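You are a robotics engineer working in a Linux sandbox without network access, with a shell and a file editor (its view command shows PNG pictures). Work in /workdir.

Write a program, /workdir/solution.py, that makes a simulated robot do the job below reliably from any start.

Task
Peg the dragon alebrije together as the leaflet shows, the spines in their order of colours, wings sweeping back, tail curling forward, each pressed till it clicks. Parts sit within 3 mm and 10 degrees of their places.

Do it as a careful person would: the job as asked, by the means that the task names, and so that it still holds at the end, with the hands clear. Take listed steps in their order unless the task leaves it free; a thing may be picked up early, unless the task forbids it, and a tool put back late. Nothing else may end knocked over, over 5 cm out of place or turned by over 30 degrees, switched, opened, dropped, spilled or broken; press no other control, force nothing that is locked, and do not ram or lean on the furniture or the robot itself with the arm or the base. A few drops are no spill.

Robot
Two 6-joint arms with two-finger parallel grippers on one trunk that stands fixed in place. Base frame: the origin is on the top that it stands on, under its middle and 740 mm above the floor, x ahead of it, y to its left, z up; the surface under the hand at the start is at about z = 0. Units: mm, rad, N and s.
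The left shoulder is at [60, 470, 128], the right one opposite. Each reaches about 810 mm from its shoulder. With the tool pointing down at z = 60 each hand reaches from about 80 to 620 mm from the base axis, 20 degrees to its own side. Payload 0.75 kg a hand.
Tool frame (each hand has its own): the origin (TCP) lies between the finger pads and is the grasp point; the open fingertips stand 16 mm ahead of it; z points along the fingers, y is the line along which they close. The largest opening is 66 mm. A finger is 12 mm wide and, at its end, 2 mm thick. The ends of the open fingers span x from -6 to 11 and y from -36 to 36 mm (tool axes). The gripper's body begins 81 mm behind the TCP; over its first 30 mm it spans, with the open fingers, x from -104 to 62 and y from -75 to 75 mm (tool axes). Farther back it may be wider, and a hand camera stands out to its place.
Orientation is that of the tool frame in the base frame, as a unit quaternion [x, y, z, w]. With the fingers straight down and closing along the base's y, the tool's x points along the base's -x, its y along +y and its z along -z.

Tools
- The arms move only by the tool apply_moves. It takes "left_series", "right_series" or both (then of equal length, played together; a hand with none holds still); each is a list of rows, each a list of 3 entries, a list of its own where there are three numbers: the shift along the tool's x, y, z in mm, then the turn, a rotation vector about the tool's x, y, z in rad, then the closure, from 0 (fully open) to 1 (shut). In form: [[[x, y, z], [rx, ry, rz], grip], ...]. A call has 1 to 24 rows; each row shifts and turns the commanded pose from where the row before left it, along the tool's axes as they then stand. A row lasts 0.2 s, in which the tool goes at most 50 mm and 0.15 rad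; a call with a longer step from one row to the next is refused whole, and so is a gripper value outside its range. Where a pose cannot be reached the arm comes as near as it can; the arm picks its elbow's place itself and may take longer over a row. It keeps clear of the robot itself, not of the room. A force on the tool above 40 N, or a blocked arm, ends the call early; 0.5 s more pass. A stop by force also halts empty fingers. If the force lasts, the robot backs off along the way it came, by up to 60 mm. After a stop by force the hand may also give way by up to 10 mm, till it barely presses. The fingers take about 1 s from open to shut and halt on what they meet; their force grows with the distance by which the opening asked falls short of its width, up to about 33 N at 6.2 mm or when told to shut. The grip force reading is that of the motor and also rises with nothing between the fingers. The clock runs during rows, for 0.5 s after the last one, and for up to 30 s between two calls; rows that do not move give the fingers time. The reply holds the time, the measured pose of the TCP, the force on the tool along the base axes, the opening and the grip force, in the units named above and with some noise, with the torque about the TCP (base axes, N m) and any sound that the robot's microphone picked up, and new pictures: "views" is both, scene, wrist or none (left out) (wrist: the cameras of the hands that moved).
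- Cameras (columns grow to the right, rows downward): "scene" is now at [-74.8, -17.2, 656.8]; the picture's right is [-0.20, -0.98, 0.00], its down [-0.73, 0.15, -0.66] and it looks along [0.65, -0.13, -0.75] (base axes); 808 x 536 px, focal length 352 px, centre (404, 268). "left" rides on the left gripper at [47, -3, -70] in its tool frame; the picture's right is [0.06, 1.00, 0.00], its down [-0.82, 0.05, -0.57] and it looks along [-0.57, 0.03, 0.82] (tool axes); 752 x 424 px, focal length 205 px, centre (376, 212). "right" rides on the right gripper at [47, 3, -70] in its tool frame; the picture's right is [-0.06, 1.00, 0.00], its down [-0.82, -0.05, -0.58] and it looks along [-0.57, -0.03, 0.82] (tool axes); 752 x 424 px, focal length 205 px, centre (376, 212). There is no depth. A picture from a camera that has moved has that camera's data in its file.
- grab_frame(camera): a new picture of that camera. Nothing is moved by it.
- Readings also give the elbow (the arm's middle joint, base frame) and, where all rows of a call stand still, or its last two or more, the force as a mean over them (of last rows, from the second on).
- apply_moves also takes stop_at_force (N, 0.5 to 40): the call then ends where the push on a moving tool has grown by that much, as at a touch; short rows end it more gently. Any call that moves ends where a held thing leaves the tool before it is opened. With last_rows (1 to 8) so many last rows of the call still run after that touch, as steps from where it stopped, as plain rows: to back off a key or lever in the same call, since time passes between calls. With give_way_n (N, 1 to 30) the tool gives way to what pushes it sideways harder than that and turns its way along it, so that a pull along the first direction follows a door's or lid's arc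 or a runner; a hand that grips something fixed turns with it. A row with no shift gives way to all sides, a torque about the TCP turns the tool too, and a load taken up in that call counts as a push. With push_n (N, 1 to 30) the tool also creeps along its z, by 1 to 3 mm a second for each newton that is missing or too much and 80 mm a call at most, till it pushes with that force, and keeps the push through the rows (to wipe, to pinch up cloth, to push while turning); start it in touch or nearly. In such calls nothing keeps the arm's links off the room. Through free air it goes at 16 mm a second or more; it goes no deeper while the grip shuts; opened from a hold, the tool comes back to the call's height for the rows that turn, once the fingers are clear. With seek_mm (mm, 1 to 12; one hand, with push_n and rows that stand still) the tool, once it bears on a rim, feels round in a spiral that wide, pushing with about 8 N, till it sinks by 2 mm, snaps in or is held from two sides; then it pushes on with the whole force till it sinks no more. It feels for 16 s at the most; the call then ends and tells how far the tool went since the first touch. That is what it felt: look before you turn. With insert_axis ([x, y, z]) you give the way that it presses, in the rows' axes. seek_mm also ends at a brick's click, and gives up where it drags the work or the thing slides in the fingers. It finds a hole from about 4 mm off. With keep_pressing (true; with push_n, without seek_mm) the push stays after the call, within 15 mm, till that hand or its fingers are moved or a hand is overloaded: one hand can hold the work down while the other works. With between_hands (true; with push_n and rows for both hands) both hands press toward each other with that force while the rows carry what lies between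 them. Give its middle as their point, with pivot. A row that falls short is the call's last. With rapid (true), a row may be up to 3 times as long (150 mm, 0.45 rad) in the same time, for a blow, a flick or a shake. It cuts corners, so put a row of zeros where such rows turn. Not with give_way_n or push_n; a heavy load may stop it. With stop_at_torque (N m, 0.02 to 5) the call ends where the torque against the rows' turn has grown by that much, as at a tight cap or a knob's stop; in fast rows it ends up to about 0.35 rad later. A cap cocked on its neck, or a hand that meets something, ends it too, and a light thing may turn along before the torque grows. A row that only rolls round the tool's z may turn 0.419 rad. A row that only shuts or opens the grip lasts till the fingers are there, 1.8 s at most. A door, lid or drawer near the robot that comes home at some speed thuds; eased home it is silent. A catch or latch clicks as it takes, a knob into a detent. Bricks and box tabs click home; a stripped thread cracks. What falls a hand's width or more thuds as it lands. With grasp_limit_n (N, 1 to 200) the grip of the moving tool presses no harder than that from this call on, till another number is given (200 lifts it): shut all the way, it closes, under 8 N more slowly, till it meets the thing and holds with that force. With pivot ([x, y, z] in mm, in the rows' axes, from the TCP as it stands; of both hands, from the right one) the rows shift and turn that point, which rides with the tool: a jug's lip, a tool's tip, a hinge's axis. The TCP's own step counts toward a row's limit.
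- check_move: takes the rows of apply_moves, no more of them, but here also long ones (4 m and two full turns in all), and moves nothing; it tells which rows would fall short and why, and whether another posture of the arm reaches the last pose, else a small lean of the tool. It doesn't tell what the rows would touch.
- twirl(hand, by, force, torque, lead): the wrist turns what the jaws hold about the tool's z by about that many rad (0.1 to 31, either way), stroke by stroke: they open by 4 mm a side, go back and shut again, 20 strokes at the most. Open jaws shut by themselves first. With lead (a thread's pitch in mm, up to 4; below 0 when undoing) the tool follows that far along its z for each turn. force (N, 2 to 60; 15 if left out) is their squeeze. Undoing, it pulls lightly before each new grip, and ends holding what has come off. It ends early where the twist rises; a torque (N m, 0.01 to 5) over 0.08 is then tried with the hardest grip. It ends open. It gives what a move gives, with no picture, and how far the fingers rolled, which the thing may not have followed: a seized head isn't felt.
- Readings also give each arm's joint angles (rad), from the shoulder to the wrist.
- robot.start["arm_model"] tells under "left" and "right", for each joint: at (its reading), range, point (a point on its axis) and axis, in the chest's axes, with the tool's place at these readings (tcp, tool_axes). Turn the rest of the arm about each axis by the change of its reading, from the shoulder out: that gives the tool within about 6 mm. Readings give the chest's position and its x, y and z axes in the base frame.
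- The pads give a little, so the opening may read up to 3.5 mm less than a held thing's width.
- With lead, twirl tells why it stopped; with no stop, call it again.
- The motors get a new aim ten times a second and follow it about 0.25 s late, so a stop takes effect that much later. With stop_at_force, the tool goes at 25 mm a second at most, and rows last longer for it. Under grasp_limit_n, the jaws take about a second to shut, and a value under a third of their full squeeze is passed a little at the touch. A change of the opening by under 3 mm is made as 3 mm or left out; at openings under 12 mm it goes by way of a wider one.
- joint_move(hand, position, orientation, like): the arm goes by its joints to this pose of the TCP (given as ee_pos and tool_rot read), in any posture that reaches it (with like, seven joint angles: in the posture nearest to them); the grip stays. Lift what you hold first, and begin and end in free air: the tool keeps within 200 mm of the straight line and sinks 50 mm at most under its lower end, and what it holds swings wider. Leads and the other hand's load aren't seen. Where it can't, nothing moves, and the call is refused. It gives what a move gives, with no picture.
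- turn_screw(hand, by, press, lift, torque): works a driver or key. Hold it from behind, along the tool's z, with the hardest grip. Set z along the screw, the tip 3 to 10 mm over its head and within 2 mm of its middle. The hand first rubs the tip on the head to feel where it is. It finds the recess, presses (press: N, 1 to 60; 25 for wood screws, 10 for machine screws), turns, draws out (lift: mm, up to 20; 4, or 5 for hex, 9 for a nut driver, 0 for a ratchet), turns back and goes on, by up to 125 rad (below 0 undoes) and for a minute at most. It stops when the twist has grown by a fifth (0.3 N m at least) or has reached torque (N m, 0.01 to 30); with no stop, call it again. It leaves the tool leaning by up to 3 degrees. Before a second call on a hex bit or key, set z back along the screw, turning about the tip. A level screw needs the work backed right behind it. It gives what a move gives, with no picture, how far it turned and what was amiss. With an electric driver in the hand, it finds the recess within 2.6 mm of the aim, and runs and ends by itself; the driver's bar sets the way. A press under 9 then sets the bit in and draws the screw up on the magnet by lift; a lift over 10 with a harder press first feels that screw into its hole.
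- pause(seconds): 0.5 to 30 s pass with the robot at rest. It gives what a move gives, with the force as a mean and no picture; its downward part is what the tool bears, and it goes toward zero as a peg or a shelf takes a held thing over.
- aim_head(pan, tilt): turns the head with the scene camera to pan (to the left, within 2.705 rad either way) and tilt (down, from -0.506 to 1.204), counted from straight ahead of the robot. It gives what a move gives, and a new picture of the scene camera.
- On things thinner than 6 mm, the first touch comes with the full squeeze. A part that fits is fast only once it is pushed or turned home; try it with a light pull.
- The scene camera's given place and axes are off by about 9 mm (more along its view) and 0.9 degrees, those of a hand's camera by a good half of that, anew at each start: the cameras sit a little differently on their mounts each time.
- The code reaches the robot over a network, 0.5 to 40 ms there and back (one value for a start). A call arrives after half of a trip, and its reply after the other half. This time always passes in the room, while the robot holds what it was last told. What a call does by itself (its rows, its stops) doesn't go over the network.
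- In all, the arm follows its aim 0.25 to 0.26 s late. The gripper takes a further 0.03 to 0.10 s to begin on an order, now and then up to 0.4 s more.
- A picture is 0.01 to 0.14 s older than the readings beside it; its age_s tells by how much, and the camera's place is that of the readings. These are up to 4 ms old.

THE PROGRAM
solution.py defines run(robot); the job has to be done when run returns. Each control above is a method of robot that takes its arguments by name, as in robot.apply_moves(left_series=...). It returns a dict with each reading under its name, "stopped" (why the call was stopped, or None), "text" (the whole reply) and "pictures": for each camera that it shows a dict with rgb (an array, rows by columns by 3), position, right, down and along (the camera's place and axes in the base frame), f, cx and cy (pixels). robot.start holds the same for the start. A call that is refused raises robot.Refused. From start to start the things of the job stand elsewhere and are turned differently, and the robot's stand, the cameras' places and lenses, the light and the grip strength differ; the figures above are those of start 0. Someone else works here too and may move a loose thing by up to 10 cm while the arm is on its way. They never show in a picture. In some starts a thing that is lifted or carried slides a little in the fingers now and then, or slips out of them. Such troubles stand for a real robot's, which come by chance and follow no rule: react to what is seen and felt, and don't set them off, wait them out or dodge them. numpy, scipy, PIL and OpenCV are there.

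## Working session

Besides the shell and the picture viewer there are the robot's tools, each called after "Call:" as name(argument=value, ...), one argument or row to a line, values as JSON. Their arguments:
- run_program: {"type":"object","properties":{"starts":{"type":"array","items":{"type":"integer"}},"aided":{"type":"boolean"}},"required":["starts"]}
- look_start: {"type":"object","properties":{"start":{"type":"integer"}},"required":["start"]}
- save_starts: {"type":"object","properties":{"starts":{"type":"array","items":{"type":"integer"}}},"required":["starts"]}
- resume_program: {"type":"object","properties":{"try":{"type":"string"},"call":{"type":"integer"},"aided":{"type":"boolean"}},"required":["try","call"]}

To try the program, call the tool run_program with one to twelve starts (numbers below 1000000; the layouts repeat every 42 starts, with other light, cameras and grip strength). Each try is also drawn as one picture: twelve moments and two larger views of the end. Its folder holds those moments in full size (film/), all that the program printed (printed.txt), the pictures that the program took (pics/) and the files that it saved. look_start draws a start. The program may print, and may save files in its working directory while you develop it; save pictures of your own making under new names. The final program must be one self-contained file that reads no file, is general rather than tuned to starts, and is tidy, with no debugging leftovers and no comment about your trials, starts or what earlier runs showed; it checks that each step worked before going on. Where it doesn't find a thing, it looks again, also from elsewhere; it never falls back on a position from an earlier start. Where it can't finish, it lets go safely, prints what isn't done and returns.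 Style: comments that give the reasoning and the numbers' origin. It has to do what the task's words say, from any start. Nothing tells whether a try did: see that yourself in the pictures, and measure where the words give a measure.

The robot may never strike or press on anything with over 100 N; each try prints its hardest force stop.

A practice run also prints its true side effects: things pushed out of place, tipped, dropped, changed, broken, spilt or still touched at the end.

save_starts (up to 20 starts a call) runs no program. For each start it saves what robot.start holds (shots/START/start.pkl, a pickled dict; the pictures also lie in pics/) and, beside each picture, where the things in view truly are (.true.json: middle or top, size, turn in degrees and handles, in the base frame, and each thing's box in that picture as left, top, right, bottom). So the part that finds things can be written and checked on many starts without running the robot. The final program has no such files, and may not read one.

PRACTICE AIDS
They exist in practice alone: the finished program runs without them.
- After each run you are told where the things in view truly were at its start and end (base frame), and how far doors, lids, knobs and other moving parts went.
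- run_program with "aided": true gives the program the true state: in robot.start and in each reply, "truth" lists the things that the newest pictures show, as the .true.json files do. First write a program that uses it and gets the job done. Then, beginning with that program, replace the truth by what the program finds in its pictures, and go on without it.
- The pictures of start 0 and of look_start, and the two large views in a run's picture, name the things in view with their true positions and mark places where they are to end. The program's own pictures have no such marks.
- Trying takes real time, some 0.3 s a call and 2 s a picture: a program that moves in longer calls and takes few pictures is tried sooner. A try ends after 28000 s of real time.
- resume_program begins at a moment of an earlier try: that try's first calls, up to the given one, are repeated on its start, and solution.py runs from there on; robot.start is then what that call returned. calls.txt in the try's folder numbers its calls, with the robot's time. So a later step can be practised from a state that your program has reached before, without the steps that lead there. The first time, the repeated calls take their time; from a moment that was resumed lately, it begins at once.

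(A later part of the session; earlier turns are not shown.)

Call:
run_program(
  starts=[1041,1042,1043,1044,1045,1046,1047,1048,1049,1008,1009,1010],
  aided=true,
)

```text
start 1041: the program ran to its end; ended at 806 s after 553 calls; force stops 0; side effects: none; picture: runs/067_start1041/film.png
truly, at the start (base frame, mm): dragon body middle [203.0, -15.0, 62.0], turned 66.0 degrees; red spine middle [382.0, 374.0, 28.0], turned -114.0 degrees; orange spine middle [317.0, 376.0, 31.0], turned -114.0 degrees; yellow spine middle [342.0, 283.0, 34.0], turned -114.0 degrees; green spine middle [277.0, 284.0, 35.0], turned -114.0 degrees; blue spine middle [337.0, 421.0, 34.0], turned -114.0 degrees; purple spine middle [362.0, 329.0, 31.0], turned -114.0 degrees; pink spine middle [297.0, 330.0, 28.0], turned -114.0 degrees; white horn middle [197.0, -360.0, 34.0], turned -67.0 degrees; yellow ear middle [159.0, -268.0, 39.0], turned -67.0 degrees; orange wing middle [208.0, -282.0, 56.0], turned -67.0 degrees; white horn middle [216.0, -407.0, 34.0], turned -67.0 degrees; yellow ear middle [178.0, -314.0, 39.0], turned -67.0 degrees; orange wing middle [245.0, -267.0, 56.0], turned -67.0 degrees; green tail middle [274.0, -374.0, 63.0], turned -67.0 degrees; spine drying board middle [334.0, 341.0, 9.0], turned -114.0 degrees
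truly, at the end (base frame, mm): dragon body middle [144.0, -112.0, 62.0], turned 51.0 degrees; red spine middle [121.0, -141.0, 96.0], turned 51.0 degrees; orange spine middle [136.0, -122.0, 101.0], turned 51.0 degrees; yellow spine middle [152.0, -103.0, 104.0], turned 51.0 degrees; green spine middle [167.0, -84.0, 105.0], turned 51.0 degrees; blue spine middle [182.0, -65.0, 103.0], turned 51.0 degrees; purple spine middle [198.0, -46.0, 99.0], turned 51.0 degrees; pink spine middle [213.0, -27.0, 94.0], turned 51.0 degrees; white horn middle [58.0, -199.0, 137.0], turned 47.0 degrees; yellow ear middle [75.0, -166.0, 145.0], turned 51.0 degrees; orange wing middle [177.0, -118.0, 125.0], turned 51.0 degrees; white horn middle [79.0, -215.0, 137.0], turned 52.0 degrees; yellow ear middle [107.0, -191.0, 145.0], turned 51.0 degrees; orange wing middle [132.0, -81.0, 125.0], turned 51.0 degrees; green tail middle [241.0, 8.0, 124.0], turned 51.0 degrees; spine drying board middle [343.0, 338.0, 9.0], turned -113.0 degrees
All parts have clicked home.

start 1042: the program ran to its end; ended at 924 s after 576 calls; force stops 0; side effects: none; picture: runs/067_start1042/film.png
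truly, at the start (base frame, mm): dragon body middle [249.0, 49.0, 62.0], turned -129.0 degrees; red spine middle [313.0, 409.0, 28.0], turned -88.0 degrees; orange spine middle [255.0, 382.0, 31.0], turned -88.0 degrees; yellow spine middle [318.0, 310.0, 34.0], turned -88.0 degrees; green spine middle [259.0, 282.0, 35.0], turned -88.0 degrees; blue spine middle [252.0, 432.0, 34.0], turned -88.0 degrees; purple spine middle [316.0, 360.0, 31.0], turned -88.0 degrees; pink spine middle [257.0, 332.0, 28.0], turned -88.0 degrees; white horn middle [292.0, -344.0, 34.0], turned -79.0 degrees; yellow ear middle [272.0, -246.0, 39.0], turned -79.0 degrees; orange wing middle [318.0, -270.0, 56.0], turned -79.0 degrees; white horn middle [301.0, -393.0, 34.0], turned -79.0 degrees; yellow ear middle [282.0, -295.0, 39.0], turned -79.0 degrees; orange wing middle [357.0, -262.0, 56.0], turned -79.0 degrees; green tail middle [364.0, -373.0, 63.0], turned -79.0 degrees; wing drying board middle [321.0, -313.0, 9.0], turned -79.0 degrees
truly, at the end (base frame, mm): dragon body middle [192.0, -116.0, 62.0], turned 56.0 degrees; red spine middle [171.0, -147.0, 96.0], turned 56.0 degrees; orange spine middle [185.0, -127.0, 101.0], turned 56.0 degrees; green spine middle [212.0, -86.0, 105.0], turned 56.0 degrees; blue spine middle [226.0, -66.0, 103.0], turned 56.0 degrees; purple spine middle [240.0, -46.0, 99.0], turned 56.0 degrees; pink spine middle [253.0, -25.0, 94.0], turned 56.0 degrees; white horn middle [113.0, -209.0, 137.0], turned 59.0 degrees; yellow ear middle [128.0, -176.0, 145.0], turned 56.0 degrees; orange wing middle [393.0, -179.0, 14.0], turned -133.0 degrees; white horn middle [135.0, -225.0, 137.0], turned 57.0 degrees; yellow ear middle [161.0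, -198.0, 145.0], turned 56.0 degrees; orange wing middle [177.0, -86.0, 125.0], turned 56.0 degrees; green tail middle [279.0, 12.0, 124.0], turned 56.0 degrees; spine drying board middle [285.0, 360.0, 9.0], turned -88.0 degrees; wing drying board middle [326.0, -308.0, 9.0], turned -79.0 degrees
the left camera did not make out its fingers, its board and the dragon
wing: the right arm was stopped (stopped in row 5 (right hand): the held thing left the tool; the commanded pose is now the measured one)
wing: the wing has slipped out
Not done: wing

start 1043: the program ran to its end; ended at 853 s after 619 calls; force stops 0; side effects: none; picture: runs/067_start1043/film.png
truly, at the start (base frame, mm): dragon body middle [251.0, 52.0, 62.0], turned -47.0 degrees; red spine middle [344.0, 408.0, 28.0], turned -68.0 degrees; orange spine middle [297.0, 363.0, 31.0], turned -68.0 degrees; yellow spine middle [381.0, 315.0, 34.0], turned -68.0 degrees; green spine middle [334.0, 270.0, 35.0], turned -68.0 degrees; blue spine middle [279.0, 409.0, 34.0], turned -68.0 degrees; purple spine middle [362.0, 362.0, 31.0], turned -68.0 degrees; pink spine middle [316.0, 316.0, 28.0], turned -68.0 degrees; white horn middle [240.0, -310.0, 34.0], turned -99.0 degrees; yellow ear middle [256.0, -211.0, 39.0], turned -99.0 degrees; orange wing middle [290.0, -249.0, 56.0], turned -99.0 degrees; white horn middle [232.0, -359.0, 34.0], turned -99.0 degrees; yellow ear middle [248.0, -261.0, 39.0], turned -99.0 degrees; orange wing middle [330.0, -256.0, 56.0], turned -99.0 degrees; green tail middle [297.0, -362.0, 63.0], turned -99.0 degrees; spine drying board middle [334.0, 350.0, 9.0], turned -68.0 degrees
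truly, at the end (base frame, mm): dragon body middle [110.0, -102.0, 62.0], turned 59.0 degrees; red spine middle [90.0, -134.0, 96.0], turned 58.0 degrees; orange spine middle [103.0, -113.0, 101.0], turned 59.0 degrees; yellow spine middle [116.0, -92.0, 104.0], turned 59.0 degrees; green spine middle [129.0, -71.0, 105.0], turned 59.0 degrees; blue spine middle [141.0, -50.0, 103.0], turned 59.0 degrees; purple spine middle [154.0, -29.0, 99.0], turned 59.0 degrees; pink spine middle [167.0, -9.0, 94.0], turned 59.0 degrees; white horn middle [35.0, -199.0, 137.0], turned 59.0 degrees; yellow ear middle [48.0, -165.0, 145.0], turned 59.0 degrees; orange wing middle [143.0, -103.0, 125.0], turned 59.0 degrees; white horn middle [58.0, -213.0, 137.0], turned 59.0 degrees; yellow ear middle [82.0, -185.0, 145.0], turned 59.0 degrees; orange wing middle [94.0, -73.0, 125.0], turned 59.0 degrees; green tail middle [191.0, 30.0, 124.0], turned 58.0 degrees; spine drying board middle [337.0, 350.0, 9.0], turned -68.0 degrees
All parts have clicked home.

start 1044: the program ran to its end; ended at 824 s after 573 calls; force stops 0; side effects: none; picture: runs/067_start1044/film.png
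truly, at the start (base frame, mm): dragon body middle [239.0, -75.0, 62.0], turned -4.0 degrees; red spine middle [504.0, 242.0, 28.0], turned -120.0 degrees; orange spine middle [439.0, 251.0, 31.0], turned -120.0 degrees; yellow spine middle [453.0, 156.0, 34.0], turned -120.0 degrees; green spine middle [389.0, 164.0, 35.0], turned -120.0 degrees; blue spine middle [465.0, 294.0, 34.0], turned -120.0 degrees; purple spine middle [478.0, 199.0, 31.0], turned -120.0 degrees; pink spine middle [414.0, 207.0, 28.0], turned -120.0 degrees; white horn middle [270.0, -496.0, 34.0], turned -76.0 degrees; yellow ear middle [246.0, -399.0, 39.0], turned -76.0 degrees; orange wing middle [292.0, -420.0, 56.0], turned -76.0 degrees; white horn middle [282.0, -544.0, 34.0], turned -76.0 degrees; yellow ear middle [258.0, -447.0, 39.0], turned -76.0 degrees; orange wing middle [331.0, -411.0, 56.0], turned -76.0 degrees; green tail middle [343.0, -521.0, 63.0], turned -76.0 degrees; leaflet middle [593.0, -156.0, 133.0], turned -83.0 degrees
truly, at the end (base frame, mm): dragon body middle [128.0, -96.0, 62.0], turned 52.0 degrees; red spine middle [104.0, -126.0, 96.0], turned 51.0 degrees; orange spine middle [120.0, -106.0, 101.0], turned 51.0 degrees; yellow spine middle [135.0, -87.0, 104.0], turned 52.0 degrees; green spine middle [150.0, -68.0, 105.0], turned 52.0 degrees; blue spine middle [165.0, -49.0, 103.0], turned 52.0 degrees; purple spine middle [181.0, -30.0, 99.0], turned 52.0 degrees; pink spine middle [196.0, -10.0, 94.0], turned 52.0 degrees; white horn middle [41.0, -183.0, 137.0], turned 58.0 degrees; yellow ear middle [59.0, -151.0, 145.0], turned 52.0 degrees; orange wing middle [160.0, -101.0, 125.0], turned 52.0 degrees; white horn middle [63.0, -200.0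, 137.0], turned 54.0 degrees; yellow ear middle [90.0, -176.0, 145.0], turned 51.0 degrees; orange wing middle [115.0, -65.0, 125.0], turned 52.0 degrees; green tail middle [224.0, 25.0, 124.0], turned 51.0 degrees; wing drying board middle [305.0, -458.0, 9.0], turned -77.0 degrees
All parts have clicked home.

start 1045: the program ran to its end; ended at 922 s after 626 calls; force stops 0; side effects: none; picture: runs/067_start1045/film.png
truly, at the start (base frame, mm): dragon body middle [276.0, -99.0, 62.0], turned -127.0 degrees; red spine middle [276.0, 280.0, 28.0], turned -53.0 degrees; orange spine middle [243.0, 224.0, 31.0], turned -53.0 degrees; yellow spine middle [336.0, 200.0, 34.0], turned -53.0 degrees; green spine middle [303.0, 144.0, 35.0], turned -53.0 degrees; blue spine middle [213.0, 264.0, 34.0], turned -53.0 degrees; purple spine middle [306.0, 240.0, 31.0], turned -53.0 degrees; pink spine middle [273.0, 184.0, 28.0], turned -53.0 degrees; white horn middle [328.0, -444.0, 34.0], turned -79.0 degrees; yellow ear middle [309.0, -346.0, 39.0], turned -79.0 degrees; orange wing middle [354.0, -370.0, 56.0], turned -79.0 degrees; white horn middle [338.0, -493.0, 34.0], turned -79.0 degrees; yellow ear middle [318.0, -395.0, 39.0], turned -79.0 degrees; orange wing middle [394.0, -362.0, 56.0], turned -79.0 degrees; green tail middle [400.0, -473.0, 63.0], turned -79.0 degrees; spine drying board middle [282.0, 222.0, 9.0], turned -53.0 degrees
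truly, at the end (base frame, mm): dragon body middle [121.0, -113.0, 62.0], turned 63.0 degrees; red spine middle [104.0, -147.0, 96.0], turned 62.0 degrees; orange spine middle [115.0, -125.0, 101.0], turned 63.0 degrees; yellow spine middle [127.0, -103.0, 104.0], turned 63.0 degrees; green spine middle [138.0, -81.0, 105.0], turned 63.0 degrees; blue spine middle [149.0, -59.0, 103.0], turned 63.0 degrees; purple spine middle [160.0, -37.0, 99.0], turned 63.0 degrees; pink spine middle [171.0, -15.0, 94.0], turned 63.0 degrees; white horn middle [54.0, -215.0, 137.0], turned 61.0 degrees; yellow ear middle [65.0, -180.0, 145.0], turned 63.0 degrees; orange wing middle [155.0, -112.0, 125.0], turned 63.0 degrees; white horn middle [78.0, -228.0, 137.0], turned 63.0 degrees; yellow ear middle [100.0, -198.0, 145.0], turned 63.0 degrees; orange wing middle [103.0, -85.0, 125.0], turned 63.0 degrees; green tail middle [192.0, 25.0, 124.0], turned 63.0 degrees; wing drying board middle [357.0, -411.0, 9.0], turned -78.0 degrees
All parts have clicked home.

start 1046: the program ran to its end; ended at 853 s after 578 calls; force stops 0; side effects: none; picture: runs/067_start1046/film.png
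truly, at the start (base frame, mm): dragon body middle [314.0, 95.0, 62.0], turned -161.0 degrees; red spine middle [295.0, 435.0, 28.0], turned -54.0 degrees; orange spine middle [262.0, 379.0, 31.0], turned -54.0 degrees; yellow spine middle [355.0, 355.0, 34.0], turned -54.0 degrees; green spine middle [321.0, 299.0, 35.0], turned -54.0 degrees; blue spine middle [232.0, 420.0, 34.0], turned -54.0 degrees; purple spine middle [325.0, 395.0, 31.0], turned -54.0 degrees; pink spine middle [292.0, 339.0, 28.0], turned -54.0 degrees; white horn middle [237.0, -349.0, 34.0], turned -67.0 degrees; yellow ear middle [198.0, -257.0, 39.0], turned -67.0 degrees; orange wing middle [248.0, -271.0, 56.0], turned -67.0 degrees; white horn middle [256.0, -395.0, 34.0], turned -67.0 degrees; yellow ear middle [218.0, -303.0, 39.0], turned -67.0 degrees; orange wing middle [284.0, -256.0, 56.0], turned -67.0 degrees; green tail middle [313.0, -363.0, 63.0], turned -67.0 degrees; spine drying board middle [301.0, 377.0, 9.0], turned -54.0 degrees
truly, at the end (base frame, mm): dragon body middle [296.0, -84.0, 62.0], turned 154.0 degrees; red spine middle [330.0, -100.0, 96.0], turned 155.0 degrees; orange spine middle [308.0, -90.0, 101.0], turned 154.0 degrees; yellow spine middle [286.0, -79.0, 104.0], turned 154.0 degrees; green spine middle [264.0, -68.0, 105.0], turned 154.0 degrees; blue spine middle [242.0, -58.0, 103.0], turned 154.0 degrees; purple spine middle [220.0, -47.0, 99.0], turned 154.0 degrees; pink spine middle [198.0, -36.0, 94.0], turned 154.0 degrees; white horn middle [400.0, -149.0, 137.0], turned 158.0 degrees; yellow ear middle [365.0, -139.0, 145.0], turned 154.0 degrees; orange wing middle [294.0, -51.0, 125.0], turned 154.0 degrees; white horn middle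 [412.0, -125.0, 137.0], turned 157.0 degrees; yellow ear middle [382.0, -103.0, 145.0], turned 154.0 degrees; orange wing middle [269.0, -103.0, 125.0], turned 154.0 degrees; green tail middle [157.0, -17.0, 124.0], turned 154.0 degrees; spine drying board middle [303.0, 377.0, 9.0], turned -52.0 degrees
All parts have clicked home.

start 1047: the program ran to its end; ended at 840 s after 581 calls; force stops 0; side effects: none; picture: runs/067_start1047/film.png
truly, at the start (base frame, mm): dragon body middle [241.0, -72.0, 62.0], turned -158.0 degrees; red spine middle [353.0, 280.0, 28.0], turned -126.0 degrees; orange spine middle [290.0, 295.0, 31.0], turned -126.0 degrees; yellow spine middle [294.0, 199.0, 34.0], turned -126.0 degrees; green spine middle [231.0, 214.0, 35.0], turned -126.0 degrees; blue spine middle [319.0, 335.0, 34.0], turned -126.0 degrees; purple spine middle [324.0, 239.0, 31.0], turned -126.0 degrees; pink spine middle [260.0, 254.0, 28.0], turned -126.0 degrees; white horn middle [352.0, -370.0, 34.0], turned -70.0 degrees; yellow ear middle [318.0, -276.0, 39.0], turned -70.0 degrees; orange wing middle [366.0, -293.0, 56.0], turned -70.0 degrees; white horn middle [369.0, -417.0, 34.0], turned -70.0 degrees; yellow ear middle [335.0, -323.0, 39.0], turned -70.0 degrees; orange wing middle [404.0, -279.0, 56.0], turned -70.0 degrees; green tail middle [427.0, -388.0, 63.0], turned -70.0 degrees; wing drying board middle [376.0, -335.0, 9.0], turned -70.0 degrees
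truly, at the end (base frame, mm): dragon body middle [227.0, -57.0, 62.0], turned 140.0 degrees; red spine middle [256.0, -81.0, 96.0], turned 140.0 degrees; orange spine middle [237.0, -66.0, 101.0], turned 139.0 degrees; yellow spine middle [218.0, -50.0, 104.0], turned 140.0 degrees; green spine middle [199.0, -34.0, 105.0], turned 140.0 degrees; blue spine middle [181.0, -18.0, 103.0], turned 140.0 degrees; purple spine middle [162.0, -3.0, 99.0], turned 140.0 degrees; pink spine middle [143.0, 13.0, 94.0], turned 140.0 degrees; white horn middle [312.0, -146.0, 137.0], turned 142.0 degrees; yellow ear middle [280.0, -127.0, 145.0], turned 140.0 degrees; orange wing middle [233.0, -24.0, 125.0], turned 140.0 degrees; white horn middle [329.0, -125.0, 137.0], turned 144.0 degrees; yellow ear middle [305.0, -97.0, 145.0], turned 140.0 degrees; orange wing middle [196.0, -69.0, 125.0], turned 140.0 degrees; green tail middle [108.0, 42.0, 124.0], turned 140.0 degrees; wing drying board middle [377.0, -334.0, 9.0], turned -70.0 degrees
All parts have clicked home.

start 1048: the program ran to its end; ended at 1152 s after 899 calls; force stops 0; side effects: none; picture: runs/067_start1048/film.png
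truly, at the start (base frame, mm): dragon body middle [232.0, 41.0, 62.0], turned 147.0 degrees; red spine middle [263.0, 423.0, 28.0], turned -100.0 degrees; orange spine middle [199.0, 408.0, 31.0], turned -100.0 degrees; yellow spine middle [246.0, 324.0, 34.0], turned -100.0 degrees; green spine middle [182.0, 310.0, 35.0], turned -100.0 degrees; blue spine middle [208.0, 458.0, 34.0], turned -100.0 degrees; purple spine middle [254.0, 373.0, 31.0], turned -100.0 degrees; pink spine middle [191.0, 359.0, 28.0], turned -100.0 degrees; white horn middle [177.0, -262.0, 34.0], turned -126.0 degrees; yellow ear middle [235.0, -180.0, 39.0], turned -126.0 degrees; orange wing middle [249.0, -230.0, 56.0], turned -126.0 degrees; white horn middle [148.0, -302.0, 34.0], turned -126.0 degrees; yellow ear middle [206.0, -221.0, 39.0], turned -126.0 degrees; orange wing middle [281.0, -253.0, 56.0], turned -126.0 degrees; green tail middle [205.0, -334.0, 63.0], turned -126.0 degrees; spine drying board middle [225.0, 379.0, 9.0], turned -100.0 degrees
truly, at the end (base frame, mm): dragon body middle [239.0, -16.0, 62.0], turned 158.0 degrees; red spine middle [274.0, -30.0, 96.0], turned 157.0 degrees; orange spine middle [251.0, -21.0, 101.0], turned 158.0 degrees; yellow spine middle [228.0, -11.0, 104.0], turned 157.0 degrees; green spine middle [206.0, -2.0, 105.0], turned 158.0 degrees; blue spine middle [183.0, 7.0, 103.0], turned 158.0 degrees; purple spine middle [160.0, 16.0, 99.0], turned 158.0 degrees; pink spine middle [138.0, 26.0, 94.0], turned 158.0 degrees; white horn middle [347.0, -74.0, 137.0], turned 160.0 degrees; yellow ear middle [311.0, -66.0, 145.0], turned 158.0 degrees; orange wing middle [235.0, 18.0, 125.0], turned 157.0 degrees; white horn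 middle [357.0, -49.0, 137.0], turned 160.0 degrees; yellow ear middle [326.0, -29.0, 145.0], turned 158.0 degrees; orange wing middle [213.0, -36.0, 125.0], turned 158.0 degrees; green tail middle [96.0, 43.0, 124.0], turned 158.0 degrees; spine drying board middle [242.0, 378.0, 9.0], turned -100.0 degrees
wing: the wing did not find its hole in the dragon
All parts have clicked home.

start 1049: the program ran to its end; ended at 971 s after 666 calls; force stops 0; side effects: none; picture: runs/067_start1049/film.png
truly, at the start (base frame, mm): dragon body middle [221.0, -112.0, 62.0], turned -69.0 degrees; red spine middle [411.0, 265.0, 28.0], turned -103.0 degrees; orange spine middle [347.0, 254.0, 31.0], turned -103.0 degrees; yellow spine middle [389.0, 168.0, 34.0], turned -103.0 degrees; green spine middle [325.0, 157.0, 35.0], turned -103.0 degrees; blue spine middle [358.0, 303.0, 34.0], turned -103.0 degrees; purple spine middle [400.0, 216.0, 31.0], turned -103.0 degrees; pink spine middle [336.0, 205.0, 28.0], turned -103.0 degrees; white horn middle [273.0, -438.0, 34.0], turned -115.0 degrees; yellow ear middle [316.0, -348.0, 39.0], turned -115.0 degrees; orange wing middle [338.0, -394.0, 56.0], turned -115.0 degrees; white horn middle [252.0, -483.0, 34.0], turned -115.0 degrees; yellow ear middle [294.0, -393.0, 39.0], turned -115.0 degrees; orange wing middle [374.0, -411.0, 56.0], turned -115.0 degrees; green tail middle [314.0, -504.0, 63.0], turned -115.0 degrees; wing drying board middle [315.0, -431.0, 9.0], turned -115.0 degrees
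truly, at the end (base frame, mm): dragon body middle [265.0, -47.0, 62.0], turned 151.0 degrees; red spine middle [298.0, -65.0, 96.0], turned 151.0 degrees; orange spine middle [277.0, -53.0, 101.0], turned 151.0 degrees; yellow spine middle [255.0, -41.0, 104.0], turned 151.0 degrees; green spine middle [234.0, -29.0, 105.0], turned 151.0 degrees; blue spine middle [213.0, -17.0, 103.0], turned 151.0 degrees; purple spine middle [191.0, -5.0, 99.0], turned 151.0 degrees; pink spine middle [170.0, 7.0, 94.0], turned 151.0 degrees; white horn middle [365.0, -118.0, 137.0], turned -159.0 degrees; yellow ear middle [330.0, -106.0, 145.0], turned 151.0 degrees; orange wing middle [265.0, -13.0, 125.0], turned 151.0 degrees; white horn middle [378.0, -95.0, 137.0], turned 149.0 degrees; yellow ear middle [350.0, -71.0, 145.0], turned 151.0 degrees; orange wing middle [237.0, -64.0, 125.0], turned 151.0 degrees; green tail middle [131.0, 29.0, 124.0], turned 151.0 degrees; wing drying board middle [316.0, -429.0, 9.0], turned -115.0 degrees
All parts have clicked home.

start 1008: the program ran to its end; ended at 870 s after 608 calls; force stops 0; side effects: none; picture: runs/067_start1008/film.png
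truly, at the start (base frame, mm): dragon body middle [364.0, -81.0, 62.0], turned 84.0 degrees; red spine middle [256.0, 303.0, 28.0], turned -65.0 degrees; orange spine middle [212.0, 256.0, 31.0], turned -65.0 degrees; yellow spine middle [298.0, 213.0, 34.0], turned -65.0 degrees; green spine middle [254.0, 165.0, 35.0], turned -65.0 degrees; blue spine middle [191.0, 301.0, 34.0], turned -65.0 degrees; purple spine middle [277.0, 258.0, 31.0], turned -65.0 degrees; pink spine middle [233.0, 210.0, 28.0], turned -65.0 degrees; white horn middle [274.0, -416.0, 34.0], turned -75.0 degrees; yellow ear middle [247.0, -319.0, 39.0], turned -75.0 degrees; orange wing middle [295.0, -340.0, 56.0], turned -75.0 degrees; white horn middle [287.0, -464.0, 34.0], turned -75.0 degrees; yellow ear middle [261.0, -367.0, 39.0], turned -75.0 degrees; orange wing middle [333.0, -329.0, 56.0], turned -75.0 degrees; green tail middle [348.0, -439.0, 63.0], turned -75.0 degrees; spine drying board middle [250.0, 246.0, 9.0], turned -65.0 degrees
truly, at the end (base frame, mm): dragon body middle [124.0, -108.0, 62.0], turned 57.0 degrees; red spine middle [104.0, -140.0, 96.0], turned 56.0 degrees; orange spine middle [117.0, -119.0, 101.0], turned 56.0 degrees; yellow spine middle [131.0, -99.0, 104.0], turned 57.0 degrees; green spine middle [144.0, -78.0, 105.0], turned 57.0 degrees; blue spine middle [158.0, -58.0, 103.0], turned 56.0 degrees; purple spine middle [171.0, -38.0, 99.0], turned 57.0 degrees; pink spine middle [185.0, -17.0, 94.0], turned 57.0 degrees; white horn middle [46.0, -202.0, 137.0], turned 56.0 degrees; yellow ear middle [61.0, -169.0, 145.0], turned 57.0 degrees; orange wing middle [157.0, -111.0, 125.0], turned 57.0 degrees; white horn middle [69.0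, -217.0, 137.0], turned 57.0 degrees; yellow ear middle [94.0, -191.0, 145.0], turned 57.0 degrees; orange wing middle [109.0, -79.0, 125.0], turned 57.0 degrees; green tail middle [209.0, 21.0, 124.0], turned 57.0 degrees; wing drying board middle [302.0, -380.0, 9.0], turned -75.0 degrees
All parts have clicked home.

start 1009: the program ran to its end; ended at 865 s after 606 calls; force stops 0; side effects: none; picture: runs/067_start1009/film.png
truly, at the start (base frame, mm): dragon body middle [179.0, 27.0, 62.0], turned -81.0 degrees; red spine middle [268.0, 387.0, 28.0], turned -92.0 degrees; orange spine middle [207.0, 364.0, 31.0], turned -92.0 degrees; yellow spine middle [265.0, 287.0, 34.0], turned -92.0 degrees; green spine middle [204.0, 264.0, 35.0], turned -92.0 degrees; blue spine middle [209.0, 414.0, 34.0], turned -92.0 degrees; purple spine middle [266.0, 337.0, 31.0], turned -92.0 degrees; pink spine middle [205.0, 314.0, 28.0], turned -92.0 degrees; white horn middle [434.0, -317.0, 34.0], turned -68.0 degrees; yellow ear middle [396.0, -225.0, 39.0], turned -68.0 degrees; orange wing middle [445.0, -240.0, 56.0], turned -68.0 degrees; white horn middle [453.0, -364.0, 34.0], turned -68.0 degrees; yellow ear middle [415.0, -271.0, 39.0], turned -68.0 degrees; orange wing middle [482.0, -224.0, 56.0], turned -68.0 degrees; green tail middle [510.0, -332.0, 63.0], turned -68.0 degrees; spine drying board middle [236.0, 338.0, 9.0], turned -92.0 degrees
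truly, at the end (base frame, mm): dragon body middle [132.0, -102.0, 62.0], turned 57.0 degrees; red spine middle [111.0, -133.0, 96.0], turned 56.0 degrees; orange spine middle [125.0, -113.0, 101.0], turned 57.0 degrees; yellow spine middle [138.0, -93.0, 104.0], turned 57.0 degrees; green spine middle [152.0, -72.0, 105.0], turned 57.0 degrees; blue spine middle [165.0, -52.0, 103.0], turned 57.0 degrees; purple spine middle [179.0, -31.0, 99.0], turned 57.0 degrees; pink spine middle [192.0, -11.0, 94.0], turned 57.0 degrees; white horn middle [54.0, -196.0, 137.0], turned 57.0 degrees; yellow ear middle [68.0, -163.0, 145.0], turned 57.0 degrees; orange wing middle [165.0, -104.0, 125.0], turned 57.0 degrees; white horn middle [76.0, -211.0, 137.0], turned 60.0 degrees; yellow ear middle [101.0, -185.0, 145.0], turned 56.0 degrees; orange wing middle [117.0, -72.0, 125.0], turned 57.0 degrees; green tail middle [217.0, 27.0, 124.0], turned 56.0 degrees; spine drying board middle [252.0, 331.0, 9.0], turned -92.0 degrees
All parts have clicked home.

start 1010: the program ran to its end; ended at 875 s after 586 calls; force stops 0; side effects: none; picture: runs/067_start1010/film.png
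truly, at the start (base frame, mm): dragon body middle [203.0, -167.0, 62.0], turned 176.0 degrees; red spine middle [314.0, 269.0, 28.0], turned -76.0 degrees; orange spine middle [262.0, 231.0, 31.0], turned -76.0 degrees; yellow spine middle [338.0, 172.0, 34.0], turned -76.0 degrees; green spine middle [286.0, 133.0, 35.0], turned -76.0 degrees; blue spine middle [250.0, 279.0, 34.0], turned -76.0 degrees; purple spine middle [326.0, 221.0, 31.0], turned -76.0 degrees; pink spine middle [274.0, 182.0, 28.0], turned -76.0 degrees; white horn middle [279.0, -418.0, 34.0], turned -74.0 degrees; yellow ear middle [251.0, -322.0, 39.0], turned -74.0 degrees; orange wing middle [299.0, -342.0, 56.0], turned -74.0 degrees; white horn middle [292.0, -466.0, 34.0], turned -74.0 degrees; yellow ear middle [265.0, -370.0, 39.0], turned -74.0 degrees; orange wing middle [337.0, -331.0, 56.0], turned -74.0 degrees; green tail middle [353.0, -441.0, 63.0], turned -74.0 degrees; wing drying board middle [305.0, -384.0, 9.0], turned -74.0 degrees
truly, at the end (base frame, mm): dragon body middle [195.0, -82.0, 62.0], turned 117.0 degrees; red spine middle [212.0, -115.0, 96.0], turned 117.0 degrees; orange spine middle [201.0, -94.0, 101.0], turned 117.0 degrees; yellow spine middle [190.0, -72.0, 104.0], turned 117.0 degrees; green spine middle [179.0, -50.0, 105.0], turned 117.0 degrees; blue spine middle [168.0, -28.0, 103.0], turned 117.0 degrees; purple spine middle [157.0, -6.0, 99.0], turned 117.0 degrees; pink spine middle [145.0, 16.0, 94.0], turned 117.0 degrees; white horn middle [238.0, -197.0, 137.0], turned 119.0 degrees; yellow ear middle [215.0, -167.0, 145.0], turned 117.0 degrees; orange wing middle [213.0, -54.0, 125.0], turned 117.0 degrees; white horn middle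 [262.0, -184.0, 137.0], turned 124.0 degrees; yellow ear middle [251.0, -149.0, 145.0], turned 117.0 degrees; orange wing middle [161.0, -80.0, 125.0], turned 117.0 degrees; green tail middle [125.0, 56.0, 124.0], turned 117.0 degrees; wing drying board middle [308.0, -381.0, 9.0], turned -74.0 degrees
All parts have clicked home.
```

```bash
cd /workdir && ls && ls runs | tail -20 && wc -l src/*.py && cat dev/show.sh dev/rg.sh dev/final.sh dev/mk.sh
```

```text
__pycache__
dev
pics
runs
shots
solution.py
src
start0
tmp
059_start1034
060_start1029
061_start1030
062_start1034
063_start1031
064_start1036
065_start1031
066_start1033
067_start1008
067_start1009
067_start1010
067_start1041
067_start1042
067_start1043
067_start1044
067_start1045
067_start1046
067_start1047
067_start1048
067_start1049
    71 src/a_geom.py
    98 src/b2_survey.py
   375 src/b_vision.py
   313 src/c_rig.py
   316 src/d_room.py
   718 src/e_job.py
  1891 total
#!/bin/bash
# show.sh RUNGLOB PATTERN [maxchars]
for f in /workdir/runs/$1*/dbg.txt; do echo "## $(basename $(dirname $f))"; grep -E "$2" $f | sed 's/  */ /g;s/\[ /[/g;s/ \]/]/g' | cut -c1-${4:-170}; done | head -c ${3:-5000}
#!/bin/bash
# rg.sh RUN n0 n1 [pattern] [chars] [width]
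awk -F'[][ ]' -v a=$2 -v b=$3 '$2>=a && $2<=b' /workdir/runs/$1/dbg.txt | grep -E "${4:-.}" | sed 's/  */ /g;s/\[ /[/g;s/ \]/]/g' | cut -c1-${6:-170} | head -c ${5:-4000}
#!/bin/bash
# final build: sources without the debug lines -> $1 (default solution.py)
cd /workdir; python3 - "${1:-solution.py}" <<'P'
import sys
parts=[open('src/'+f+'.py').read() for f in('a_geom','b_vision','b2_survey','c_rig','d_room','e_job')]
s='\n\n\n'.join(''.join(l for l in p.splitlines(True) if 'dbg(' not in l).strip('\n') for p in parts)+'\n'
open(sys.argv[1],'w').write(s);compile(s,'x','exec');print(len(s.splitlines()),'lines, longest',max(map(len,s.splitlines())))
P
#!/bin/bash
# mk.sh [exp.py] : debug build
cd /workdir; cat src/a_geom.py src/b_vision.py src/b2_survey.py src/c_rig.py src/d_room.py src/e_job.py "$@" dev/dbg.py > solution.py; python3 -m py_compile solution.py
```

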